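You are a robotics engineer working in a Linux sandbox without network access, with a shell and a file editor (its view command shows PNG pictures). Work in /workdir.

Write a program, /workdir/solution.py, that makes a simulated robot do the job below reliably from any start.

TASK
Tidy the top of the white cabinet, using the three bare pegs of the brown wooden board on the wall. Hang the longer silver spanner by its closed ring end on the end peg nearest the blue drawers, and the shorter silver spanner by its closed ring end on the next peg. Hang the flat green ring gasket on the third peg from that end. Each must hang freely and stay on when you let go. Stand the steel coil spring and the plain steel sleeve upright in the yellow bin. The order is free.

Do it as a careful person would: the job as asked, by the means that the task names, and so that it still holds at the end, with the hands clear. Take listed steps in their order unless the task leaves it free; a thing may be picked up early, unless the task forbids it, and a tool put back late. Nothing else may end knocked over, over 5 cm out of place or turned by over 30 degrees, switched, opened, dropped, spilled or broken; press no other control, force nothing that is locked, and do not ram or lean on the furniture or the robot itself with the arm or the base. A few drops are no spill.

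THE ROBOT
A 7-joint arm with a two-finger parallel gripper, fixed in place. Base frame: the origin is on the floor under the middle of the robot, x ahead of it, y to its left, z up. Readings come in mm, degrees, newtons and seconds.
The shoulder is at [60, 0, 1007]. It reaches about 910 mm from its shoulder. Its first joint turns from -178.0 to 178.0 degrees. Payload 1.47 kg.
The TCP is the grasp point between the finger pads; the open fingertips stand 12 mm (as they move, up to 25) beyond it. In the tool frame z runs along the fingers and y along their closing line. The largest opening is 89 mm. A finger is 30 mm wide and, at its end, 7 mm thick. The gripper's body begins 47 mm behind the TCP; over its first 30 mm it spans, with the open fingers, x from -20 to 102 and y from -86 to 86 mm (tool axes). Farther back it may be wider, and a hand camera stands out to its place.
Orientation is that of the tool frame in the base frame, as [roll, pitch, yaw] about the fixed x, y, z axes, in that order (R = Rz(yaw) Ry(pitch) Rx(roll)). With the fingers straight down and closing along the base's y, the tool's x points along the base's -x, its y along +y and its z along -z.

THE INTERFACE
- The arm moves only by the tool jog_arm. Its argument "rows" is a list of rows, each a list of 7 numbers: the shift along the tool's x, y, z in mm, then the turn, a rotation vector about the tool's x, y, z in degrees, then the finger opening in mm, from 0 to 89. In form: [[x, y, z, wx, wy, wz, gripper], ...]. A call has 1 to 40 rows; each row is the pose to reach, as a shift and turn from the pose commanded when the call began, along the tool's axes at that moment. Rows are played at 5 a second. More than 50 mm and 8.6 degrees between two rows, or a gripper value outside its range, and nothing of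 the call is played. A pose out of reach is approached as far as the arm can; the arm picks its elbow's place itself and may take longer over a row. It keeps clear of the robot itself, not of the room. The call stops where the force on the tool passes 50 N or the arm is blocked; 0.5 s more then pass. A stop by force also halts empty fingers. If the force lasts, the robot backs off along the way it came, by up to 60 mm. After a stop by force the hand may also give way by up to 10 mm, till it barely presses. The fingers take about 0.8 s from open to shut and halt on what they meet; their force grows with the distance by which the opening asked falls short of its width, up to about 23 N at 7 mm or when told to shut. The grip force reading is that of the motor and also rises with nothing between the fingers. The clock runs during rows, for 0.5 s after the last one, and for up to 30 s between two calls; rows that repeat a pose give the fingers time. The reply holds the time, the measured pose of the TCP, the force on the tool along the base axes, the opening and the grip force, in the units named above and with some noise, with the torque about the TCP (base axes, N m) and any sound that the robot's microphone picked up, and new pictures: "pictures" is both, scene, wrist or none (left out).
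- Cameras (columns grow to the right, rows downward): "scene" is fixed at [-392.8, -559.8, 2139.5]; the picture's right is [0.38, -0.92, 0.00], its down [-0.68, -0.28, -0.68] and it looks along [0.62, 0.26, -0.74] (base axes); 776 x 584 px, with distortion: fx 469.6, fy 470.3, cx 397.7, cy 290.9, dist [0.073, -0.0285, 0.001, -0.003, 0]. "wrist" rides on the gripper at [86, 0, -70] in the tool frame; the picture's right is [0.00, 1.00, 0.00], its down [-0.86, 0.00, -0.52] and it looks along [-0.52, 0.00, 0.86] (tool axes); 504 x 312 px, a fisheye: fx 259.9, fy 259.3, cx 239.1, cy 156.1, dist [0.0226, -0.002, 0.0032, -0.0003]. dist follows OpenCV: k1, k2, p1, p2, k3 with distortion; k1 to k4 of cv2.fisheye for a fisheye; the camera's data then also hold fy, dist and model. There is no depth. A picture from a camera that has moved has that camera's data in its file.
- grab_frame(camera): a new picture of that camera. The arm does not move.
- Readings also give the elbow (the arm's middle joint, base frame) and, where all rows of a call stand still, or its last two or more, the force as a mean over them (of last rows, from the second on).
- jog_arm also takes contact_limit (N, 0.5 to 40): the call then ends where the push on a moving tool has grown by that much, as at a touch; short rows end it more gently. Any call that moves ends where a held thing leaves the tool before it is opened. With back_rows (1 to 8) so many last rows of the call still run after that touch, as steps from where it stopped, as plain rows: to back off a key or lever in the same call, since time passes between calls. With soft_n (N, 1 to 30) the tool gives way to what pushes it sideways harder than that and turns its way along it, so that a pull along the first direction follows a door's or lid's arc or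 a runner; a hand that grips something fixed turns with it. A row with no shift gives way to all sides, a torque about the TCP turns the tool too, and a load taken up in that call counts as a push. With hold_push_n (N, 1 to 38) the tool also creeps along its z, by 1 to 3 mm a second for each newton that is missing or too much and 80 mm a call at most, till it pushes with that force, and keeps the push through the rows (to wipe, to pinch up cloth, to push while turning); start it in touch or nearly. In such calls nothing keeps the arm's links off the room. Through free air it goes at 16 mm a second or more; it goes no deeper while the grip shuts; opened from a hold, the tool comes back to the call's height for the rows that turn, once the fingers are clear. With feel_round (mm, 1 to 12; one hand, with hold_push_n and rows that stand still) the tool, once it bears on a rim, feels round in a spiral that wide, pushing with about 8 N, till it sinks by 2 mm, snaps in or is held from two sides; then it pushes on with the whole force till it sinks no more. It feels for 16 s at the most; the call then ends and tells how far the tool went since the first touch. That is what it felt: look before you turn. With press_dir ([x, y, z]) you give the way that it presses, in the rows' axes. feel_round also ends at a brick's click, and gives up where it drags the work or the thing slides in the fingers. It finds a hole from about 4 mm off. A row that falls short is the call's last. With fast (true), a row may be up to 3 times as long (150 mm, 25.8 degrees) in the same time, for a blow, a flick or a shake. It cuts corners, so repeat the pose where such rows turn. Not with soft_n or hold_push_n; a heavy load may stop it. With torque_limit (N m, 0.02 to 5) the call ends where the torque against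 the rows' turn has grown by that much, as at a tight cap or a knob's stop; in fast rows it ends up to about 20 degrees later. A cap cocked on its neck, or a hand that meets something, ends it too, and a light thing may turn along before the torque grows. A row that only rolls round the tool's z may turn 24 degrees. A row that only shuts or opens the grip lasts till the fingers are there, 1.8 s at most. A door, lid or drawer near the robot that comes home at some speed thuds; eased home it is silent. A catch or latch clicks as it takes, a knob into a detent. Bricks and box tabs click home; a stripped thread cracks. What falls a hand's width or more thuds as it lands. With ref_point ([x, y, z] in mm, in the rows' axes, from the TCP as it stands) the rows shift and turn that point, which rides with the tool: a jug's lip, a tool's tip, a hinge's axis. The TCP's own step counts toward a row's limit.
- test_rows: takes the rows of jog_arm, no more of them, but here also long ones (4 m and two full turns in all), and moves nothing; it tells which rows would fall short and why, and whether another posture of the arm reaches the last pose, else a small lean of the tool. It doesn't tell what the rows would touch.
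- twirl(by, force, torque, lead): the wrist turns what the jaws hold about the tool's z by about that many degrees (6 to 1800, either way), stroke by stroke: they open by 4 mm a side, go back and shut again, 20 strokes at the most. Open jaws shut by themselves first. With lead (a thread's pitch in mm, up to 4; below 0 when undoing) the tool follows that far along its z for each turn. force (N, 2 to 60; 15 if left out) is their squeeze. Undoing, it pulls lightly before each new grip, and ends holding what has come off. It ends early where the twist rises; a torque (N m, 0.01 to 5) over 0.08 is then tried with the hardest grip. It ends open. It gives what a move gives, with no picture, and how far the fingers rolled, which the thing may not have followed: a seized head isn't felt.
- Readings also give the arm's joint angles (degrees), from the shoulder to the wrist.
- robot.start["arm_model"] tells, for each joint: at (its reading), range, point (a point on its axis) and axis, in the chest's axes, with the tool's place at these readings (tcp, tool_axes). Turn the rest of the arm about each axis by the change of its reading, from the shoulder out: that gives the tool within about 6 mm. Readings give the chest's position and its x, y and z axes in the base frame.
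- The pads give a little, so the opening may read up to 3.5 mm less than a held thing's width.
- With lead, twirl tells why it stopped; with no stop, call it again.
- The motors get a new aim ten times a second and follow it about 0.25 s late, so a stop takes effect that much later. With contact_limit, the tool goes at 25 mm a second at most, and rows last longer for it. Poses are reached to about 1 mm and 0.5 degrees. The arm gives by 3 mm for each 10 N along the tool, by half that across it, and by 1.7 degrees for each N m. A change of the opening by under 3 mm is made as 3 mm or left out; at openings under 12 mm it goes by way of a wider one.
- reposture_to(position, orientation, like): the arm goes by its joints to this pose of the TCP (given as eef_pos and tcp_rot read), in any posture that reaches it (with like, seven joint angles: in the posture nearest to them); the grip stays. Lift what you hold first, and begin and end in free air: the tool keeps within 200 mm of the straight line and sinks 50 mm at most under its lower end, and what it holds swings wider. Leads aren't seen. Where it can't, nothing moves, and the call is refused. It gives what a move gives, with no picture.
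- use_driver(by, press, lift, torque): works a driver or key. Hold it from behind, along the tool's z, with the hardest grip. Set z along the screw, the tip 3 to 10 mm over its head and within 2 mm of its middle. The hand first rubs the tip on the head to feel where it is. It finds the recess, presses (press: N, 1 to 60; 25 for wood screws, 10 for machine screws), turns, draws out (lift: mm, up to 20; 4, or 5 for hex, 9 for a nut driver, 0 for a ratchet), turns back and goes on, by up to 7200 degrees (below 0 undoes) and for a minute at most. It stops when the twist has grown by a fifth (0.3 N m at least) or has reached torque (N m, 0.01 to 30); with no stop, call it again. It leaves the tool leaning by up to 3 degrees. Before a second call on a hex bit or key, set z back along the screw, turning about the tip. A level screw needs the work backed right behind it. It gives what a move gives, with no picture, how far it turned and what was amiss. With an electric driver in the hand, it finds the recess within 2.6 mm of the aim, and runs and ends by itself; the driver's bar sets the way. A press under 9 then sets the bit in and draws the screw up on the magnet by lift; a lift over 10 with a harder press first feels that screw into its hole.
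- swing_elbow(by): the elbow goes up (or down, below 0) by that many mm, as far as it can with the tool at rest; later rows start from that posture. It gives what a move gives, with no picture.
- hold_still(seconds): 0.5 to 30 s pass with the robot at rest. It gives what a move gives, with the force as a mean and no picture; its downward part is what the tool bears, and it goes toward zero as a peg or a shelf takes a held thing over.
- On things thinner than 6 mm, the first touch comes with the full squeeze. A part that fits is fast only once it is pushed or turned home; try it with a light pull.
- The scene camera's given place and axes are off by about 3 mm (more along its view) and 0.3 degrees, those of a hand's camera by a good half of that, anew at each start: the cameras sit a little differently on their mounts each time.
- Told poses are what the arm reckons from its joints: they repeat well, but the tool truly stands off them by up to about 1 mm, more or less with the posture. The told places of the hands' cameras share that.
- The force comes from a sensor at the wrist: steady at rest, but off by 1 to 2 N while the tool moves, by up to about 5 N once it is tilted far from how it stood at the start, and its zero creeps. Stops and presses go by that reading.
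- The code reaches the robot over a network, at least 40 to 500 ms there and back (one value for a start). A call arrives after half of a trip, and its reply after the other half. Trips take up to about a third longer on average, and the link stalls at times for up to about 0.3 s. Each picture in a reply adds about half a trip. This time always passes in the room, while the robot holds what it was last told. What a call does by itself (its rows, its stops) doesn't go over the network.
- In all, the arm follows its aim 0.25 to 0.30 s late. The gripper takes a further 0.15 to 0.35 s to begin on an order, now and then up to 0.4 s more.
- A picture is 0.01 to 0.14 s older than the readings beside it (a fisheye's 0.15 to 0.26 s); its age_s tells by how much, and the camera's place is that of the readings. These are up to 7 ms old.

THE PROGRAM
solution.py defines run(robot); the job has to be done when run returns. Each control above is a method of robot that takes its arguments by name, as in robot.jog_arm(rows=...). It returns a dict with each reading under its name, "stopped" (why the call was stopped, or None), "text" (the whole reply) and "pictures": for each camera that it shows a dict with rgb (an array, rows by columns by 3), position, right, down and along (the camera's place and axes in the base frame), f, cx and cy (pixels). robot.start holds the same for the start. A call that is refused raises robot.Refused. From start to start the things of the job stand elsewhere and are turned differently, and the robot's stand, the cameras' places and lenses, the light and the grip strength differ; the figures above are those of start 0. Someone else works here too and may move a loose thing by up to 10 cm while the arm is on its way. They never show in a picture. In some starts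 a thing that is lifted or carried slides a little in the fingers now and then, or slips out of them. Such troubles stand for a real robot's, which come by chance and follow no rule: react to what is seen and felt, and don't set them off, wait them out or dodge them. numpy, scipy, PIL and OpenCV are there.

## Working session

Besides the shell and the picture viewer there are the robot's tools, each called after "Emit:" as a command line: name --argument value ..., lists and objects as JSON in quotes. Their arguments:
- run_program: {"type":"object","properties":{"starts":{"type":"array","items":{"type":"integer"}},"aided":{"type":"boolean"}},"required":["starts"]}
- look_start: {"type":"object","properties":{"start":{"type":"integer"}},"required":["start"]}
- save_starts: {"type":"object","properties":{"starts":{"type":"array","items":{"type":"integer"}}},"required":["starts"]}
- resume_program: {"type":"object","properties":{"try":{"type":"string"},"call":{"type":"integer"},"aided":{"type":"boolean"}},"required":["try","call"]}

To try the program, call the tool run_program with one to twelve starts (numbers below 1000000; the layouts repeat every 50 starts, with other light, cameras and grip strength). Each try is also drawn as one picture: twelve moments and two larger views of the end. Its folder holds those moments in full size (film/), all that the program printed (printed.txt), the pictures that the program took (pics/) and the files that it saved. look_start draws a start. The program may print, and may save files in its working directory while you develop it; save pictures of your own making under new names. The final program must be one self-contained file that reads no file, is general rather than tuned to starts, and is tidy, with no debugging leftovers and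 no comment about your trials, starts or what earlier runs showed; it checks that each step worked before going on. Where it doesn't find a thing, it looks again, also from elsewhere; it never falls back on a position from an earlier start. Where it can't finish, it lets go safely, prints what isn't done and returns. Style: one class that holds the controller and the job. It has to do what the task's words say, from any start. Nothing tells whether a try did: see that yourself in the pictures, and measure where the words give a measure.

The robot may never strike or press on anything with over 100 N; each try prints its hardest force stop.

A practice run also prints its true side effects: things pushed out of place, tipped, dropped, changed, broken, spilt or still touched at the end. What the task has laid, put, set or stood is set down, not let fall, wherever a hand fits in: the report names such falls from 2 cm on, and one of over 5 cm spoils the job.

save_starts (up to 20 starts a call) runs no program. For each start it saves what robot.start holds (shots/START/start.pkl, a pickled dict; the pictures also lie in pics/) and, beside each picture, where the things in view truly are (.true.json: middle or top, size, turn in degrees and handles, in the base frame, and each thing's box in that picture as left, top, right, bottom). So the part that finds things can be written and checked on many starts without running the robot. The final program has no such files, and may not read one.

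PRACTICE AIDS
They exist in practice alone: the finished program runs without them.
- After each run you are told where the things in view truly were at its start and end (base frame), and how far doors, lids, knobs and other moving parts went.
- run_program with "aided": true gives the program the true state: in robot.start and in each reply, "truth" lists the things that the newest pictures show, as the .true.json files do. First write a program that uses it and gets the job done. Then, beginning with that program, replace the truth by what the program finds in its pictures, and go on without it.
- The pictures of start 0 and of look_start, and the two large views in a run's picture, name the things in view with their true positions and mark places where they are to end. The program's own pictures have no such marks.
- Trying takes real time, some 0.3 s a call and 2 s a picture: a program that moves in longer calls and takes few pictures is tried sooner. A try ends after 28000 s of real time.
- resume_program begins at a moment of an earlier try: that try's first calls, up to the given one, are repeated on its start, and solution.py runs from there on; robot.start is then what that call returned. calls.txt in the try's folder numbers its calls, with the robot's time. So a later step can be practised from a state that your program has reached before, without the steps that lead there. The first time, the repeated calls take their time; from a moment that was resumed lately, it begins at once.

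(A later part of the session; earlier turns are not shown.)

```bash
cd /workdir && cat src/c_motion.py src/d_see.py
```

```text
class Tidier:
    """The arm's controller and the job."""

    def __init__(self, robot):
        self.robot = robot
        self.reading = robot.start
        self.opening = 89.0
        self.load = None
        self.way_back = []
        self.random = np.random.default_rng(0)
        self.base_at, self.base_axes = np.zeros(3), np.eye(3)
        self.mount = np.zeros(6)
        self.tips = []
        self.clutter = []
        self.bin = Record(name="yellow bin", kind="bin", at=None, yaw=0.0)
        self.long = Record(name="longer spanner", kind="spanner", peg=0, span=242.0, outer=21.3, inner=13.0,
                           jaw=26.5, width=23.0, height=7.0, hold=74.0, balance=138.0)
        self.short = Record(name="shorter spanner", kind="spanner", peg=1, span=164.0, outer=14.3, inner=8.5,
                            jaw=18.0, width=15.0, height=5.5, hold=68.0, balance=93.0)
        self.gasket = Record(name="ring gasket", kind="gasket", peg=2, outer=55.0, inner=30.0, width=28.0,
                             height=3.0)
        self.sleeve = Record(name="sleeve", kind="upright", outer=21.0, inner=16.5, foot=25.0, width=42.0, height=70.0)
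        self.spring = Record(name="coil spring", kind="upright", outer=21.5, inner=16.5, foot=21.5, width=44.0, height=50.0)
        self.things = [self.long, self.short, self.gasket, self.sleeve, self.spring]
        for thing in self.things:
            thing.at, thing.yaw, thing.done = None, 0.0, False
        self.learn_arm(robot.start["arm_model"], robot.start["chest position"])

    # ---------------------------------------------------------------- the arm's model

    def learn_arm(self, model, chest):
        """Takes over the joints' axes, and puts the links' balls where they are at the model's readings."""
        self.model_angles, self.limits = np.array(model["at"]), np.array(model["range"])
        self.pivots, self.axes = np.array(model["point"]) + chest, unit(model["axis"])
        self.crosses = np.cross(np.eye(3), self.axes[:, None])[:, None]
        self.model_tool = np.array(model["tcp"]) + chest, np.array(model["tool_axes"]).T
        self.limits[3, 0], self.limits[5] = 26, (-70, 150)
        turns, shifts = self.links(np.zeros((1, 7)))
        self.link_balls = []
        for link, start, end, radius in LINKS:
            balls = capsule(start, end, radius)
            balls[:, :3] = (balls[:, :3] + self.pivots[1] - shifts[link][0]) @ turns[link][0]
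            self.link_balls.append((link, balls))

    def links(self, joints):
        """For each link, the turns and shifts that take it from the model into the room, per posture."""
        angles = np.radians(joints - self.model_angles).T[..., None, None]
        steps = np.eye(3) + np.sin(angles) * self.crosses + (1 - np.cos(angles)) * (self.crosses @ self.crosses)
        turns, shifts = np.empty((8, len(joints), 3, 3)), np.empty((8, len(joints), 3))
        turns[0], shifts[0] = self.base_axes, self.base_at
        for link, (step, pivot) in enumerate(zip(steps, self.pivots)):
            turns[link + 1] = turns[link] @ step
            shifts[link + 1] = shifts[link] + (turns[link] - turns[link + 1]) @ pivot
        return turns, shifts

    def tool(self, turns, shifts):
        return turns[7] @ self.model_tool[0] + shifts[7], turns[7] @ self.model_tool[1]

    def solve(self, joints, pose, rounds):
        """Brings each posture to the pose by the least joint motion, as the arm does; tells which got there."""
        for _ in range(rounds):
            turns, shifts = self.links(joints)
            at, frame = self.tool(turns, shifts)
            left = pose[1] @ frame.transpose(0, 2, 1)
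            sines = (left - left.transpose(0, 2, 1))[:, (2, 0, 1), (1, 2, 0)] / 2
            sine = np.linalg.norm(sines, axis=1, keepdims=True) + 1e-9
            twist = sines / sine * np.arctan2(sine, (np.trace(left, 0, 1, 2)[:, None] - 1) / 2)
            error = np.hstack([pose[0] - at, 200 * twist])
            reached = np.linalg.norm(error, axis=1) < 1.0
            if reached.all():
                break
            axes = np.einsum("knij,kj->nki", turns[:7], self.axes)
            pivots = np.einsum("knij,kj->nki", turns[:7], self.pivots) + shifts[:7].transpose(1, 0, 2)
            effect = np.concatenate([np.cross(axes, at[:, None] - pivots), 200 * axes], 2)
            weights = np.linalg.solve(effect.transpose(0, 2, 1) @ effect + 50 * np.eye(6), error[..., None])
            step = np.degrees(effect @ weights)[..., 0]
            step /= np.maximum(1, np.abs(step).max(1, keepdims=True) / 20)
            joints = np.clip(joints + step, self.limits[:, 0] + 9, self.limits[:, 1] - 9)
        return joints, reached

    def wrist(self, pose):
        """Where the wrist is for a pose of the tool: from the shoulder, in the base's axes."""
        return self.base_axes.T @ (pose[0] - 247 * pose[1][:, 2] - self.base_at) - self.pivots[1]

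    def postures(self, pose):
        """Different postures that reach the pose with the elbow up."""
        wrist = self.wrist(pose)
        if np.linalg.norm(wrist) > REACH:
            return np.zeros((0, 7))
        seeds = [(bearing(wrist) + swing, lean, -swing, 85, 0, 60, roll)
                 for swing, lean, roll in product((0, -45, 45), (-25, 30), (-125, 0, 125))]
        joints, reached = self.solve(np.array(seeds), pose, 25)
        joints = joints[reached]
        return joints[np.unique(np.round(joints / 20), axis=0, return_index=True)[1]]

    def strain(self, joints):
        """How awkward each posture is: near a joint's end, twisted, or straight in the shoulder or the wrist."""
        room = np.minimum(joints - self.limits[:, 0], self.limits[:, 1] - joints)
        return (0.3 * np.maximum(25 - room, 0).sum(-1) + 0.15 * np.maximum(25 - joints[..., 5], 0)
                + 0.1 * np.maximum(8 - np.abs(joints[..., 1]), 0) + 0.03 * np.abs(joints[..., 2])
                + 0.01 * np.abs(joints[..., 4]))

    # ---------------------------------------------------------------- keeping clear

    def obstacles(self, without=()):
        """The room and the things in it as prisms, without those named."""
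        found = [block(corners, 5) for corners in (BOARD, DRAWERS, HANDLES, CABINET_FRONT)]
        found += [block(corners, 2) for corners in WALLS] + self.clutter
        found.append(block((CABINET[0], (*CABINET[1][:2], TOP - 40 * ("top" in without)))))
        mast = self.base_at + self.base_axes @ (-100, 180, 1100)
        head = self.base_at + self.base_axes @ (-65, 150, 1545)
        found += [prism(mast, (0, 0, 400), rounding=55), prism(head, (0, 0, 85), rounding=115)]
        for peg in range(6):
            if ("peg", peg) not in without:
                found.append(prism((-peg * PEG_PITCH, -43, PEG_HEIGHT - 15), (5 + 25 * (peg > 2), 45, 35)))
        if self.bin.at is not None:
            found += self.bin_walls()
        for thing in self.things:
            if thing.name in without or thing.at is None:
                continue
            if thing.kind == "upright":
                found.append(prism(thing.at + UP * thing.height / 2, (0, 0, thing.height / 2), 0, thing.outer + 1))
                found.append(prism(thing.at + UP * 3, (0, 0, 3), 0, thing.foot))
            elif thing.done:
                drop = getattr(thing, "span", 0) / 2
                found.append(prism(thing.at - UP * drop, (thing.outer + 8, 25, drop + thing.outer + 8)))
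            else:
                found.append(prism(thing.at + UP * 3, (0, 0, 4), 0, thing.outer))
                if thing.kind == "spanner":
                    jaw = thing.at - thing.span * heading(thing.yaw) + UP * 3
                    found.append(prism(jaw, (0, 0, 4), 0, thing.jaw))
                    found.append(prism((thing.at + jaw) / 2, (thing.span / 2, thing.width / 2, 5), thing.yaw))
        return found

    def bin_walls(self):
        axes, half = turn(UP, self.bin.yaw), BIN.wall / 2
        walls = [((0, side * (BIN.width - half)), (BIN.length, half), BIN.height) for side in (-1, 1)]
        walls.append(((BIN.length - half, 0), (half, BIN.width), BIN.front))
        walls.append(((half - BIN.length - BIN.lip / 2, 0), (half + BIN.lip / 2, BIN.width), BIN.height))
        return [prism(self.bin.at + axes @ (*at, height / 2), (*size, height / 2), self.bin.yaw)
                for at, size, height in walls]

    @staticmethod
    def hand_gap(poses, balls, prisms):
        """The least gap that balls which ride on the tool keep, for each pose."""
        at, frames = np.array([pose[0] for pose in poses]), np.array([pose[1] for pose in poses])
        return (gaps(at[:, None] + balls[:, :3] @ frames.transpose(0, 2, 1), prisms) - balls[:, 3]).min(1)

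    def arm_gap(self, joints, prisms, balls=None):
        """The least gap of the arm, and of balls that ride on the tool, for each posture."""
        turns, shifts = self.links(joints)
        points = [shifts[link][:, None] + row[:, :3] @ turns[link].transpose(0, 2, 1)
                  for link, row in self.link_balls]
        radii = np.concatenate([row[:, 3] for _, row in self.link_balls])
        gap = (gaps(np.concatenate(points, 1), prisms) - radii).min(1)
        if balls is None:
            return gap
        at, frames = self.tool(turns, shifts)
        column = prism(self.base_at + self.base_axes @ self.pivots[0] - UP * 400, (0, 0, 560), rounding=140)
        carried = gaps(at[:, None] + balls[:, :3] @ frames.transpose(0, 2, 1), prisms + [column])
        return np.minimum(gap, (carried - balls[:, 3]).min(1))

    def best_posture(self, path, prisms, starts=None):
        """The merit and the posture from which the arm best follows the path; None if it can't.

        Without postures to start from, the path is worked back from its end, where it is tightest.
        """
        steps = in_steps(path if starts is not None else path[::-1], 25, 8)
        course = [starts if starts is not None else self.postures(path[-1])]
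        for pose in steps:
            if not len(course[-1]):
                return None
            joints, reached = self.solve(course[-1], pose, 6)
            reached &= np.abs(joints - course[-1]).max(1) < 25
            course = [passed[reached] for passed in course + [joints]]
        if not len(course[-1]):
            return None
        course = np.array(course if starts is not None else course[::-1])
        gap = self.arm_gap(course.reshape(-1, 7), prisms).reshape(course.shape[:2]).min(0)
        merit = (np.minimum(gap, GOOD_GAP) - self.strain(course).max(0)
                 - 0.006 * np.abs(course[0] - self.joints).sum(1))
        best = np.argmax(np.where(gap >= LEAST_GAP, merit, -np.inf))
        return Record(merit=merit[best], joints=course[0, best]) if gap[best] >= LEAST_GAP else None

    def route(self, start, goal, prisms, balls, depth=2):
        """Postures between which straight joint motions keep clear, ending with the goal; None if none is found."""
        ends = self.arm_gap(np.array([start, goal]), prisms, balls)

        def clear(a, b):
            course = np.linspace(a, b, int(np.abs(b - a).sum() / 4) + 2)
            needed = np.full(len(course), 25.0)
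            for end, gap in zip((start, goal), ends):
                needed = np.minimum(needed, gap - 2 + 0.4 * np.abs(course - end).sum(1))
            return all((self.arm_gap(course[part], prisms, balls) >= needed[part]).all()
                       for part in (slice(0, None, 5), slice(None)))

        if clear(start, goal):
            return [goal]
        spread = self.random.uniform(8, 45, (200, 1)) * self.random.normal(size=(200, 7))
        vias = np.clip(start + (goal - start) * self.random.uniform(0, 1, (200, 1)) + spread,
                       self.limits[:, 0] + 15, self.limits[:, 1] - 15)
        vias = vias[self.arm_gap(vias, prisms, balls) > 40]
        vias = vias[np.argsort(np.linalg.norm(vias - start, axis=1) + np.linalg.norm(vias - goal, axis=1))]
        reachable = []
        for via in vias[:70]:
            if clear(start, via):
                if clear(via, goal):
                    return [via, goal]
                reachable.append(via)
        for via in reachable[:3] if depth else ():
            rest = self.route(via, goal, prisms, balls, depth - 1)
            if rest:
                return [via] + rest
        return None

    # ---------------------------------------------------------------- moving

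    @property
    def joints(self):
        return np.array(self.reading["joint angles"])

    @property
    def pose(self):
        frame = Rotation.from_euler("xyz", self.reading["tcp_rot"], degrees=True).as_matrix()
        return self.base_at + self.base_axes @ self.reading["eef_pos"], self.base_axes @ frame

    def carried_balls(self):
        balls = hand_balls(round(self.reading["gripper_width"]))
        return np.vstack([balls, self.load.hold.balls]) if self.load else balls

    def call(self, control, **arguments):
        """Runs a control of the robot and tells why it stopped, if it did. A lost load is a setback."""
        self.reading = getattr(self.robot, control)(**arguments)
        stopped = self.reading["stopped"]
        if self.load and (abs(self.reading["gripper_width"] - self.load.width) > 6
                          or "left the tool" in (stopped or "")):
            thing, self.load = self.load.thing, None
            raise Setback(f"the {thing.name} left the fingers")
        return stopped

    def jog(self, poses, step=35.0, feel=None):
        """Moves the tool in straight lines. With feel (N) it ends at a touch, and tells whether there was one."""
        steps = in_steps([self.pose] + list(poses), step, 7)
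        limit = {"contact_limit": feel} if feel else {}
        for first in range(0, len(steps), 40):
            at, frame = self.pose
            rows = [[*frame.T @ (to - at), *Rotation.from_matrix(frame.T @ turned).as_rotvec(degrees=True),
                     self.opening] for to, turned in steps[first:first + 40]]
            stopped = self.call("jog_arm", rows=np.array(rows).tolist(), **limit)
            if stopped and feel:
                return True
            if stopped or np.linalg.norm(self.pose[0] - steps[first:first + 40][-1][0]) > 8:
                raise Setback(f"the arm fell short of its aim ({stopped or 'no stop was told'})")
        return False

    def shift(self, offset, **how):
        at, frame = self.pose
        return self.jog([(at + offset, frame)], **how)

    def settle(self, pose):
        """Goes to a pose nearby and takes up what the arm's play leaves of the way."""
        self.jog([pose], step=15)
        if np.linalg.norm(self.pose[0] - pose[0]) > 1.0:
            self.jog([pose])

    def grip(self, opening, press=None):
        """Opens or shuts the fingers and tells their opening then. With press (N) they bear on the top meanwhile."""
        before, self.opening = [0, 0, 0, 0, 0, 0, self.opening], float(opening)
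        rows = [[0, 0, 0, 0, 0, 0, self.opening]] * 4
< truncated lines 271-272 >
...       self.call("jog_arm", rows=[before] * 4 + rows, hold_push_n=press, press_dir=(-self.pose[1][2]).tolist())
        else:
            self.call("jog_arm", rows=rows)
        return self.reading["gripper_width"]

    def travel(self, goal):
        """Takes the arm to a posture by a route that keeps clear."""
        for _ in range(4):
            if self.off_posture(goal) < 1.5:
                return
            route = self.route(self.joints, goal, self.obstacles(), self.carried_balls())
            if route and all(self.sweep(posture) for posture in route):
                return
        raise Setback("no clear way was found for the arm")

    def sweep(self, goal):
        """A straight joint motion; tells whether the arm made it.

        It goes in parts in which the tool keeps near a line and no joint sinks much more than the tool does.
        """
        start = self.joints
        turns, shifts = self.links(np.linspace(start, goal, 21))
        at, frames = self.tool(turns, shifts)
        heights = np.einsum("knj,kj->nk", turns[:7, :, 2], self.pivots) + shifts[:7, :, 2].T
        floor = min(at[0, 2], at[-1, 2])
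        if (np.linalg.norm(np.cross(at - at[0], unit(at[-1] - at[0] + 1e-6)), axis=1).max() > 120
                or at[:, 2].min() < floor - 30 or (heights[0] - heights).max() > 65 + at[0, 2] - floor
                or np.abs(goal - start).max() > 150):
            return self.sweep((start + goal) / 2) and self.sweep(goal)
        angles = Rotation.from_matrix(self.base_axes.T @ frames[-1]).as_euler("xyz", degrees=True)
        try:
            stopped = self.call("reposture_to", position=(self.base_axes.T @ (at[-1] - self.base_at)).tolist(),
                                orientation=angles.tolist(), like=goal.tolist())
        except self.robot.Refused:
            return np.abs(goal - start).max() > 25 and self.sweep((start + goal) / 2) and self.sweep(goal)
        if stopped:
            raise Setback(f"the arm was stopped on its way ({stopped})")
        return self.off_posture(goal) < 10

    def off_posture(self, goal):
        """How far the joints are from a posture. Under an upright upper arm, the first and third act as one."""
        off = self.joints - goal
        return np.abs([off[0] + off[2], off[0] * np.sin(np.radians(goal[1])), off[1], *off[3:]]).max()

    def face(self, target, distance, leanings):
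        """Points the hand's camera at a target, by the best of some (azimuth, tilt); tells whether any would do."""
        prisms, best = self.obstacles(), None
        for rank, (azimuth, tilt) in enumerate(leanings):
            frame = leaning(azimuth, tilt)
            pose = target - frame @ (CAMERA_AT + CAMERA_WAY * distance), frame
            posture = self.best_posture([pose], prisms)
            if posture and self.arm_gap(posture.joints[None], prisms, self.carried_balls())[0] > 25:
                if not best or posture.merit - rank > best[0]:
                    best = posture.merit - rank, posture.joints
                if best[0] > GOOD_GAP - 5 - rank:
                    break
        if best:
            self.travel(best[1])
        return bool(best)

    # ---------------------------------------------------------------- matching outlines to pictures

    def view(self, picture):
        """A picture made ready for matching, with what the hand and its load cover counted as unseen."""
        logs = np.log(cv2.GaussianBlur(picture["rgb"].astype(np.float32), (0, 0), 0.6) + 12)
        view = Record(**picture, logs=logs, tables={}, on_hand=picture["model"] == "fisheye")
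        view.doubt = 0 if view.on_hand else 3
        view.depth = np.zeros(logs.shape[:2], np.float32)
        view.depth[2:-2, 2:-2] = np.inf
        return self.hidden(view, placed(self.carried_balls(), *self.pose))

    def camera(self, view):
        """A view's place and axes in the room."""
        axes = self.base_axes @ np.column_stack([view.right, view.down, view.along])
        at = self.base_at + self.base_axes @ view.position
        if view.on_hand:
            return at + axes @ self.mount[:3], axes @ Rotation.from_rotvec(self.mount[3:], degrees=True).as_matrix()
        return at, axes

    def hidden(self, view, balls, nearer=0.0):
        """The view with whatever is behind these balls, or less than so much before them, counted as unseen."""
        eye, axes = self.camera(view)
        local, depth = (balls[:, :3] - eye) @ axes, np.full_like(view.depth, np.inf)
        distances, (columns, rows) = np.linalg.norm(local, axis=1), pixels(view, local)
        for ball in np.argsort(-distances):
            distance, radius = distances[ball], balls[ball, 3]
            if local[ball, 2] > 0.3 * distance > 0.6 * radius:
                cv2.circle(depth, (round(columns[ball]), round(rows[ball])), round(view.f * radius / distance + 2),
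                           distance - radius - nearer, -1)
        return Record(**{**vars(view), "depth": np.minimum(depth, view.depth)})

    def cast(self, view, samples, at, axes):
        """Where samples show in a view for each pose, which way they run, and how much each counts.

        Without axes, they are turned to face the camera.
        """
        eye, camera = self.camera(view)
        turned = turns_about(UP, bearing((at - eye).T)) if axes is None else axes
        kind = np.float32 if len(at) > 1 else float
        to_camera, place = (turned.transpose(0, 2, 1) @ camera).astype(kind), ((at - eye) @ camera).astype(kind)
        point, way, front, back = samples.astype(kind).transpose(1, 0, 2)
        local = point @ to_camera + place[:, None]
        column, row = pixels(view, local)
        right, down = np.subtract(pixels(view, local + way @ to_camera), (column, row))
        height, width = view.depth.shape
        cell = np.clip(row + 0.5, 0, height - 1).astype(int) * width + np.clip(column + 0.5, 0, width - 1).astype(int)
        distance, sight = np.sqrt(np.einsum("nsi,nsi->ns", local, local)), (to_camera @ place[..., None])[..., 0]
        seen = ((distance < view.depth.ravel()[cell]) & (sight @ front.T + (point * front).sum(1) <= 0)
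                & (sight @ back.T + (point * back).sum(1) >= 0))
        return Record(column=column, row=row, cell=cell, angle=np.arctan2(down, right), distance=distance[seen],
                      weight=seen * np.minimum(np.hypot(right, down), 1))

    def agreement(self, views, outline, at, axes, slack):
        """How well the pictures bear an outline out at each pose, from 0 to 1, if it may be off by the slack (mm)."""
        found, weight = np.zeros(len(at)), np.full(len(at), 0.08 * sum(len(samples) for _, samples in outline))
        for view, (look, samples) in product(views, outline):
            cast = self.cast(view, samples, at, axes)
            if len(cast.distance):
                spread = slack * view.f / np.median(cast.distance[::7]) + view.doubt
                table = edge_table(view, look, max(s for s in (0, 1, 2, 3, 4, 6, 9, 13, 19) if s <= spread + 0.3))
                found += (cast.weight * table.ravel()[sixteenth(cast.angle) * view.depth.size + cast.cell]).sum(1) / 255
                weight += cast.weight.sum(1)
        return found / weight

    def fit(self, views, outline, place, start, reach, step, beam=40):
        """The values, within reach of the start, that place an outline best, and how well it fits there.

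        place turns rows of values into poses. The search narrows from a grid with the given steps, each of
        which should move the outline by about as many mm as the first.
        """
        step = np.array(step, float)
        spans = [np.arange(-count, count + 1) for count in np.round(np.divide(reach, step))]
        grid, around = np.array(list(product(*spans))), np.array(list(product((-1, 0, 1), repeat=len(step))))
        while True:
            values = start + grid * step
            scores = np.concatenate([self.agreement(views, outline, *place(part), 0.6 * step[0])
                                     for part in np.array_split(values, len(values) // 2000 + 1)])
            best = np.argsort(-scores)[:beam]
            if step[0] < 0.3:
                return values[best[0]], scores[best[0]]
            grid = np.unique((2 * grid[best, None] + around).reshape(-1, len(step)), axis=0)
            step, beam = step / 2, max(beam // 2, 6)

    def edge_marks(self, view, look, samples, reach):
        """The samples of the room that have a clear edge within reach (pixels), with its place and normal."""
        cast = self.cast(view, samples, *AS_IT_IS)
        normals = np.column_stack([-np.sin(cast.angle[0]), np.cos(cast.angle[0])])
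        offsets = np.linspace(-reach, reach, 4 * reach + 1)
        spots = np.column_stack([cast.column[0], cast.row[0]])[:, None] + offsets[:, None] * normals[:, None]
        layers = np.broadcast_to(sixteenth(cast.angle).T, spots.shape[:2])
        clear = map_coordinates(edge_table(view, look, 0), [layers, spots[..., 1], spots[..., 0]], float, order=1)
        peak = np.maximum(clear - 0.75 * clear.max(1, keepdims=True), 0) + 1e-9
        peak *= np.abs(offsets - offsets[clear.argmax(1), None]) < 1.6
        marks = (spots * peak[..., None]).sum(1) / peak.sum(1)[:, None]
        weights = np.sqrt(cast.weight[0] * clear.max(1) / 255)
        kept = (weights > 0) & (clear.max(1) > 70)
        return Record(view=view, samples=samples[kept], marks=marks[kept], normals=normals[kept], weights=weights[kept])

    # ---------------------------------------------------------------- finding the room

    def look(self, camera="wrist"):
        return self.view(self.robot.grab_frame(camera=camera)["pictures"][camera])

    @property
    def stand(self):
        """Where the robot stands in the room: x, y and yaw."""
        return np.array([*self.base_at[:2], bearing(self.base_axes[:, 0])])

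    @stand.setter
    def stand(self, values):
        self.base_at, self.base_axes = np.array([values[0], values[1], 0.0]), turn(UP, values[2])

    def fit_stand(self, views, outline, start, reach, step):
        """Takes the stand from which the room's outline fits best, and tells how well."""
        def place(values):
            axes = self.base_axes @ turns_about(UP, -values[:, 2])
            return self.base_at - (axes[..., :2] @ values[:, :2, None])[..., 0], axes

        self.stand, score = self.fit(views, outline, place, start, reach, (step, step, step / 15), 200)
        return score

    def calibrate(self, views):
        """Adjusts the robot's stand, and how the hand's camera sits, till the room's edges agree in all views."""
        def misses(values):
            self.mount, self.stand = values[:6], values[6:]
            found = [self.mount / (2, 2, 3, 0.25, 0.25, 0.25)]
            for edges in marked:
                cast = self.cast(edges.view, edges.samples, *AS_IT_IS)
                off = ((np.column_stack([cast.column[0], cast.row[0]]) - edges.marks) * edges.normals).sum(1)
                found.append(edges.weights * off / (1 + (off / 0.7) ** 2) ** 0.35)
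            return np.concatenate(found)

        for reach in (6, 4, 3, 2):
            marked = [self.edge_marks(view, *part, reach) for view, part in product(views, room_outline())]
            values = least_squares(misses, [*self.mount, *self.stand], max_nfev=6).x
            self.mount, self.stand = values[:6], values[6:]

    # ---------------------------------------------------------------- finding things

    def in_bin(self, points):
        """Whether points are over the bin's floor."""
        if self.bin.at is None:
            return np.zeros(points.shape[:-1], bool)
        return (np.abs((points - self.bin.at) @ turn(UP, self.bin.yaw))[..., :2] < (BIN.length, BIN.width)).all(-1)

    def locate(self, thing, views, near=None, reach=0.0):
        """A thing's best place in the views: anywhere on the top, or within reach (mm) of a (place, yaw)."""
        middle, turning = getattr(thing, "span", 0) / 2, thing.kind in ("spanner", "bin")

        def place(values):
            yaws = values[:, -1] * turning
            at = np.column_stack([values[:, :2], np.full(len(values), TOP)]) + middle * heading(yaws)
            at[:, 2] += BIN.wall * self.in_bin(at) * (thing.kind == "upright")
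            return at, None if thing.kind == "upright" else turns_about(UP, yaws)

        if near:
            start = [*(near[0] - middle * heading(near[1]))[:2], near[1]]
            reach, step, beam = (reach, reach, reach / 2), max(reach / 5, 3), 40
        else:
            low, high = np.array(CABINET)[:, :2]
            start, reach, step, beam = [*(low + high) / 2, 0], (*(high - low) / 2, 180), 20 if turning else 8, 300
        count = 2 + turning
        values, score = self.fit(views, outline_of(thing), place, start[:count], reach[:count],
                                 (step, step, step / 2)[:count], beam)
        return Record(at=place(values[None])[0][0], yaw=values[-1] * turning, score=score)

    def unhidden(self, views, thing):
        """The views without what the other things cover or lie close behind."""
        others = [placed(self.thing_balls(other), other.at, turn(UP, other.yaw)) for other in self.things
                  if other is not thing and other.at is not None and other.at[2] < TOP + 100]
        if others:
            views = [self.hidden(view, np.vstack(others), 30) for view in views]
        if thing is not self.bin and self.bin.at is not None:
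            views = [self.hidden(view, placed(bin_balls(), self.bin.at, turn(UP, self.bin.yaw)), 3) for view in views]
        return views

    def coloured_things(self, views):
        """Prisms over the coloured things that the views show on the top."""
        low, high = np.array(CABINET)[:, :2]
        cells = np.stack(np.meshgrid(*[np.arange(a, b, 5) for a, b in zip(low, high)]), -1)
        samples = np.zeros((cells.size // 2, 4, 3))
        samples[:, 0, :2], samples[:, 0, 2], samples[:, 1] = cells.reshape(-1, 2), TOP + 15, X
        coloured, seen = np.zeros(len(samples)), np.zeros(len(samples))
        for view in views:
            cast = self.cast(view, samples, *AS_IT_IS)
            visible, tints = cast.weight[0] > 0, np.diff(view.logs).reshape(-1, 2)[cast.cell[0]]
            if visible.any():
                coloured += visible * (np.linalg.norm(tints - np.median(tints[visible], 0), axis=1) > 0.2)
                seen += visible
        points = samples[:, 0] - UP * 15
        marked = (coloured > 0.7 * seen) & (gaps(points, self.obstacles(["top"]) ) > 12) & ~self.in_bin(points)
        count, labels = cv2.connectedComponents(np.uint8(marked).reshape(cells.shape[:2]))
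        patches = [cv2.minAreaRect(np.float32(cells[labels == label])) for label in range(1, count)
                   if (labels == label).sum() >= 6]
        return [prism((*middle, TOP + 18), (*np.divide(size, 2), 18), yaw, 20) for middle, size, yaw in patches]
```

```bash
cd /workdir && cat src/e_plan.py src/f_job.py
```

```text
    # ---------------------------------------------------------------- choosing holds and places

    @staticmethod
    def thing_balls(thing):
        """Balls that fill a thing, in its own frame."""
        if thing.kind == "upright":
            ring = heading(np.arange(0, 360, 30))
            levels = [(thing.foot, 4)] + [(thing.outer, z) for z in np.linspace(14, thing.height - 4, 5)]
            return np.vstack([np.column_stack([(radius - 4) * ring + UP * z, np.full(12, 4.5)])
                              for radius, z in levels])
        ring = np.column_stack([(thing.outer - 3) * heading(np.arange(0, 360, 15)) + UP * 3, np.full(24, 4)])
        if thing.kind == "gasket":
            return ring
        return np.vstack([ring, ring - (thing.span, 0, 0, 0), capsule((0, 0, 3), (-thing.span, 0, 3), 8)])

    def holds(self, thing):
        """The ways to hold a thing, as the tool's pose in its frame. A final one also serves to put it away."""
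        found = []

        def add(spot, azimuth, tilt, on_pad, opening, cost, final):
            frame = leaning(azimuth, tilt)
            offset, balls = spot - frame @ on_pad, self.thing_balls(thing)
            balls[:, :3] = (balls[:, :3] - offset) @ frame
            found.append(Record(offset=offset, frame=frame, opening=opening, balls=balls, cost=cost, final=final))

        if thing.kind == "upright":
            for tilt, (below_top, on_pad, cost) in product((12, 22, 29, 35, 40, 45, 50, 56, 65), UPRIGHT_HOLDS):
                add(UP * (thing.height - below_top), 0, tilt, on_pad, thing.width + 18, cost + tilt / 8, True)
            return found
        opening = thing.width + 16
        tip, corner = (0, 0, fingertip(opening)), (-15, 0, fingertip(opening))
        if thing.kind == "gasket":
            for side, tilt in product((-1, 1), (0, 12, 24)):
                add(Y * side * (thing.inner + thing.outer - 3) / 2, 0, tilt, corner if tilt else tip, opening,
                    0.3 * tilt, tilt == 0)
            return found
        add(-X * thing.hold, 0, 0, tip, opening, 0, True)
        for off, azimuth, tilt in product((0, -20, 20), (0, 180), (0, 10, 20, 30, 40)):
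            add(-X * (thing.balance + off), azimuth, tilt, corner if tilt else tip, opening,
                0.3 * tilt + abs(off) / 5, False)
        return found

    def placings(self, thing, at, yaws, merit=0.0):
        """A thing's frames at a spot, with their merits. A round thing can be taken as turned in any way."""
        radial = bearing(at - self.base_at - self.base_axes @ self.pivots[0])
        if thing.kind == "upright":
            return [(at, turn(UP, radial + off), merit - abs(off) / 30) for off in yaws]
        return [(at, turn(UP, yaw), merit) for yaw in yaws]

    def resting(self, thing, at, yaw):
        yaws = {"upright": (0, -10, 10, -20, 20, -30, 30, -40, 40, -55, 55), "gasket": range(0, 360, 30),
                "spanner": [yaw]}
        return self.placings(thing, at, yaws[thing.kind])

    def bin_placings(self, thing):
        """Places in the bin, with the less merit the more they take from what is still to go in."""
        axes, other = turn(UP, self.bin.yaw), self.spring if thing is self.sleeve else self.sleeve
        spots = np.array([self.bin.at + axes @ (along, across, BIN.wall)
                          for along, across in product((-58, -30, 0, 30, 58), (-28, 0, 28))])
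        placings = [self.placings(thing, at, (0, -15, 15, -30, 30, -45, 45)) for at in spots]
        if other.done:
            return sum(placings, [])
        hopes = np.zeros(len(spots))
        for hold in self.holds(other):
            for option in self.options(other, hold, sum(placings, []), 2):
                spot = np.argmin(np.linalg.norm(spots - option.at, axis=1))
                hopes[spot] = max(hopes[spot], option.hope)
        found = []
        for at, turned in zip(spots, placings):
            left = hopes - 0.6 * np.maximum(85 - np.linalg.norm(spots - at, axis=1), 0)
            found += [(at, frame, merit + left.max() - hopes.max()) for at, frame, merit in turned]
        return found

    def options(self, thing, hold, placings, slack):
        """The tool's poses for a hold at these placings, best first, with the merit that each may hope for."""
        below_top = self.obstacles([thing.name, "top"])
        prisms = self.obstacles([thing.name]) if thing.kind == "upright" else below_top
        checks = (hand_balls(hold.opening), prisms), (hold.balls - (0, 0, 0, slack), below_top)
        found = []
        for at, axes, merit in placings:
            pose = at + axes @ hold.offset, axes @ hold.frame
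            stretch = np.linalg.norm(self.wrist(pose)) - REACH
            if stretch < 0:
                found.append(Record(thing=thing, hold=hold, at=at, axes=axes, pose=pose, checks=checks,
                                    merit=merit - hold.cost, hope=GOOD_GAP - 3 - 0.25 * max(stretch + 25, 0)))
        for balls, prisms in checks:
            for option, gap in zip(found, self.hand_gap([o.pose for o in found], balls, prisms) if found else ()):
                option.gap = min(gap, getattr(option, "gap", GOOD_GAP))
            found = [option for option in found if option.gap >= LEAST_GAP]
        for option in found:
            option.hope += option.merit + 2 * option.gap
        return sorted(found, key=lambda option: -option.hope)

    def way_out(self, option):
        """The roomiest path up and back from an option's pose into the open, told from its far end, and its gap."""
        at, frame = option.pose
        back = -option.axes[:, 0] if option.thing.kind == "upright" else -X
        shifts = np.array([[UP * up + back * away for away in range(0, 241, 12)] for up in range(10, 101, 10)])
        poses = [(at + shift, frame) for shift in shifts.reshape(-1, 3)]
        gap = np.min([self.hand_gap(poses, *check) for check in option.checks], 0).reshape(shifts.shape[:2])
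        toll = np.where(gap < LEAST_GAP, np.inf, np.maximum(2 * GOOD_GAP - gap, 0) ** 3 / 100 + 1)
        toll += (shifts @ back) * (100 - shifts[..., 2]) / 20000
        cost, before = {(0, 0): toll[0, 0]}, {}
        for cell in list(np.ndindex(toll.shape))[1:]:
            near = [(cell[0] - up, cell[1] - away) for up, away in ((1, 1), (1, 0), (0, 1))]
            before[cell] = min(near, key=lambda other: cost.get(other, np.inf))
            cost[cell] = cost.get(before[cell], np.inf) + toll[cell]
        cells = [min((cell for cell in cost if cell[0] == len(toll) - 1), key=lambda cell: cost[cell] + 5 * toll[cell])]
        if np.isinf(cost[cells[0]]):
            return None, 0
        while cells[-1] in before:
            cells.append(before[cells[-1]])
        points = np.array([at + shifts[cell] for cell in cells] + [at])
        corners = [True, *(np.abs(np.diff(points, 2, axis=0)).sum(1) > 1), True]
        return [(point, frame) for point in points[corners]], min(option.gap, *(gap[cell] for cell in cells))

    def best_way(self, options, tries=5):
        """The best of the options, with its path and the posture to start it from; None if none has both."""
        best = None
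        for count, option in enumerate(options[:4 * tries]):
            if best and (option.hope - 1 < best.merit or count >= tries):
                break
            path, gap = self.way_out(option)
            if not path or best and option.hope - 1 - 2 * (option.gap - gap) < best.merit:
                continue
            posture = self.best_posture(path, option.checks[0][1])
            if posture and (not best or option.merit + 2 * gap + posture.merit > best.merit):
                best = Record(**{**vars(option), "path": path, "joints": posture.joints,
                                 "merit": option.merit + 2 * gap + posture.merit})
        return best

    def ways_to_take(self, thing, hold):
        return self.options(thing, hold, self.resting(thing, thing.at, thing.yaw), 6)

    def way_to_thread(self, thing, ring, axes, starts=None):
        """The way that takes a held ring over its peg's lip, round the bend and along the shank.

        The ring's middle and axes are given in the tool frame. The tighter it is, the more it leans to the lip.
        """
        tip, prisms = self.tips[thing.peg], self.obstacles([("peg", thing.peg), thing.name])
        bend, low = tip + LIP_WAY * PEG_LIP, UP * max(thing.inner - 16, 0)
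        best = None
        for rank, pitch in enumerate((24, 20, 16) if thing.inner < 10 else (20, 14, 8, 3)):
            course = ((tip - LIP_WAY * 24, pitch), (tip - LIP_WAY * 9, pitch), (bend + UP * 0.5, pitch),
                      (bend + Y * 12, pitch), (bend + Y * 30, 3))
            frames = [facing_board(angle) @ axes.T for _, angle in course]
            path = [(at - low - frame @ ring, frame) for (at, _), frame in zip(course, frames)]
            posture = self.best_posture(path if starts is None else [self.pose] + path, prisms, starts)
            if posture and (not best or 2 * GOOD_GAP + posture.merit - 1.5 * rank > best.merit):
                best = Record(path=path, joints=posture.joints, merit=2 * GOOD_GAP + posture.merit - 1.5 * rank)
            if best and best.merit > 3 * GOOD_GAP - 6:
                break
        return best

    def way_to_park(self, thing, hold, final_hold, source):
        """The way to set a thing down in the open, where it can be taken anew by the final hold."""
        placings = []
        for x, y in product(range(-140, 141, 40), range(-1120, -639, 40)):
            at = np.array([x, y, TOP])
            if thing.kind == "spanner":
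                turned = self.placings(thing, at, [yaw for yaw in thing.yaw + np.arange(-90, 91, 30)
                                                   if on_top(at - thing.span * heading(yaw))])
            else:
                turned = self.placings(thing, at, (0, -30, 30, -60, 60))
            placings += [(at, axes, merit - np.linalg.norm(at - source) / 60) for at, axes, merit in turned]
        again = {id(option.axes): option for option in self.options(thing, final_hold, placings, -15)
                 if option.gap == GOOD_GAP}
        options = [option for option in self.options(thing, hold, placings, -15) if id(option.axes) in again]
        ways = []
        for option in options[:40]:
            both = self.best_way([option]), self.best_way([again[id(option.axes)]])
            if all(both):
                ways.append((min(both[0].merit + hold.cost, both[1].merit + final_hold.cost), both[0]))
                if ways[-1][0] > EASY or len(ways) > 10:
                    break
        return max(ways, key=lambda entry: entry[0])[1] if ways else None

    def plan(self, thing):
        """How to take a thing: by a final hold if that is roomy enough, or else to park it first. None if it can't."""
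        holds = self.holds(thing)
        placings = self.bin_placings(thing) if thing.kind == "upright" else None
        options = {}
        for number, hold in enumerate(holds):
            options["take", number] = self.ways_to_take(thing, hold)
            options["finish", number] = placings and self.options(thing, hold, placings, 2)

        def hope(step, number):
            if step == "finish" and not placings:
                return 3 * GOOD_GAP if holds[number].final else -np.inf
            return options[step, number][0].hope if options[step, number] else -np.inf

        @cache
        def merit(step, number):
            if step == "finish" and not placings:
                way = self.way_to_thread(thing, *self.ring_as_taken(thing, holds[number]))
            else:
                way = self.best_way(options[step, number])
            return way.merit if way else -np.inf

        def best(*steps):
            most, chosen = -np.inf, None
            for hoped, number in sorted(((min(hope(step, n) for step in steps), n) for n in range(len(holds))),
                                        reverse=True):
                if hoped - 2 > most and all(merit(step, number) > most for step in steps):
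                    most, chosen = min(merit(step, number) for step in steps), holds[number]
            return most, chosen

        direct, hold = best("take", "finish")
        if direct < EASY:
            (taking, first), (finishing, final) = best("take"), best("finish")
            staged = min(taking, finishing) - PARKING_COST
            if staged > direct and self.way_to_park(thing, first, final, thing.at):
                return Record(thing=thing, hold=first, later=final, merit=staged)
        return Record(thing=thing, hold=hold, later=None, merit=direct) if hold else None

    @staticmethod
    def ring_as_taken(thing, hold):
        return (UP * thing.height / 2 - hold.offset) @ hold.frame, np.eye(3)

    def next_plan(self, things):
        """The plan for the first thing that is easy to do, or else the best one."""
        plans = []
        for thing in things:
            plans.append(self.plan(thing))
            if plans[-1] and plans[-1].merit > EASY - 6 * (thing.kind != "upright"):
                return plans[-1]
        return max(filter(None, plans), key=lambda plan: plan.merit, default=None)

    # ---------------------------------------------------------------- taking and setting down

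    def renewed_path(self, way, at, axes, slack):
        """The path of a way once its place has been seen anew, checked from where the arm stands."""
        options = self.options(way.thing, way.hold, [(at, axes, 0)], slack)
        path = options and self.way_out(options[0])[0]
        if not path or np.linalg.norm(at - way.at) > 30:
            raise Setback("the way in is not as it was planned")
        steps = in_steps([self.pose, path[0]], 10, 8)
        if (min(self.hand_gap(steps, *check).min() for check in options[0].checks) < LEAST_GAP
                or not self.best_posture([self.pose] + path, options[0].checks[0][1], self.joints[None])):
            raise Setback("the way in is not as it was planned")
        return path

    def go_in(self, path, above):
        """Follows a path till so far above its end. The way back is noted; at a touch the hand takes it."""
        at, frame = path[-1]
        self.way_back = [self.pose] + path[:-1]
        if self.jog(path[:-1] + [(at + UP * above, frame)], feel=8):
            raise Setback("the hand touched something on its way in")

    def back_out(self):
        """Takes the noted way back into the open, from the part of it where the hand is."""
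        at, frame = self.pose
        way, self.way_back = [pose for pose in self.way_back if pose[0][2] > at[2] - 1], []
        self.jog(way[::-1], step=20)

    def take(self, thing, hold):
        """Picks a thing up by a hold and lifts it into the open."""
        way = self.best_way(self.ways_to_take(thing, hold))
        if not way:
            raise Setback(f"no clear way leads to the {thing.name}")
        self.travel(way.joints)
        self.grip(hold.opening)
        self.see_again(thing)
        axes = turn(UP, thing.yaw) if thing.kind == "spanner" else way.axes
        self.go_in(self.renewed_path(way, thing.at, axes, 6), 10)
        before = thing.at
        self.see_again(thing)
        if np.linalg.norm(thing.at - before) > 6:
            raise Setback(f"the {thing.name} is no longer between the fingers")
        axes = turn(UP, thing.yaw) if thing.kind == "spanner" else way.axes
        at, frame = thing.at + axes @ hold.offset, axes @ hold.frame
        if thing.kind == "upright":
            if self.jog([(at, frame)], feel=6):
                raise Setback(f"the fingers touched something beside the {thing.name}")
        else:
            self.jog([(at + UP * 8, frame)])
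            if not self.jog([(at - UP * 5, frame)], step=2.5, feel=4) or self.pose[0][2] > at[2] + 3.5:
                raise Setback(f"the fingertips did not meet the top beside the {thing.name}")
        width = self.grip(0, press=6 * (thing.kind != "upright"))
        if abs(width - thing.width) > 5:
            self.grip(hold.opening)
            raise Setback(f"the fingers shut to {width:.0f} mm at the {thing.name}")
        self.load = Record(thing=thing, hold=hold, width=width, source=thing.at)
        thing.at = None
        self.back_out()

    def set_down(self, way, path):
        """Lowers the load till the surface bears it, lets go and draws back."""
        thing, (at, frame) = way.thing, path[-1]
        self.go_in(path, 10)
        if not self.jog([(at - UP * 12, frame)], step=2.5, feel=3):
            raise Setback(f"the {thing.name} met nothing where it was to stand")
        self.load = None
        thing.at, thing.yaw = at - way.axes @ way.hold.offset, bearing(way.axes[:, 0])
        self.grip(way.hold.opening)
        self.back_out()

    def park(self, final_hold):
        thing = self.load.thing
        way = self.way_to_park(thing, self.load.hold, final_hold, self.load.source)
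        if not way:
            raise Setback(f"no free spot was found for the {thing.name}")
        self.travel(way.joints)
        self.see_again(None)
        self.set_down(way, self.renewed_path(way, way.at, way.axes, 0))
        self.see_again(thing)

    def stand_in_bin(self):
        thing = self.load.thing
        way = self.best_way(self.options(thing, self.load.hold, self.bin_placings(thing), 2))
        if not way:
            raise Setback(f"no clear way leads into the bin with the {thing.name}")
        self.travel(way.joints)
        spot = turn(UP, self.bin.yaw).T @ (way.at - self.bin.at)
        self.see_again(self.bin)
        self.set_down(way, self.renewed_path(way, self.bin.at + turn(UP, self.bin.yaw) @ spot, way.axes, 2))
        self.see_again(thing)
        thing.done = True

    # ---------------------------------------------------------------- hanging

    def hang(self):
        thing = self.load.thing
        way = self.way_to_thread(thing, *self.ring_as_taken(thing, self.load.hold))
        if not way:
            raise Setback(f"the arm can't bring the {thing.name} to its peg")
        self.travel(way.joints)
        at, frame = way.path[0]
        for side in (-45, 45):
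            self.jog([(at + X * side - Y * 10, frame)])
            self.picture("wrist")
        self.jog([way.path[0]])
        ring = self.see_ring()
        way = self.way_to_thread(thing, *ring, self.joints[None])
        self.settle(way.path[0])
        self.settle(way.path[1])
        self.picture("wrist")
        if self.jog(way.path[2:], step=4, feel=5):
            self.picture("wrist")
            raise Setback(f"the {thing.name} caught on its peg")
        self.picture("wrist")
        if not self.shift(-UP * (min(thing.inner, 16) + 2), step=2, feel=2):
            raise Setback(f"the peg did not bear the {thing.name}")
        hold, self.load = self.load.hold, None
        self.grip(hold.opening)
        self.shift(-Y * 110, step=20)
        self.picture("wrist")
        thing.at, thing.done = self.tips[thing.peg] + (0, 45, -11 - thing.inner), True

    # ---------------------------------------------------------------- the job

    def do(self, plan):
        self.take(plan.thing, plan.hold)
        if plan.later:
            self.park(plan.later)
        elif plan.thing.kind == "upright":
            self.stand_in_bin()
        else:
            self.hang()
```

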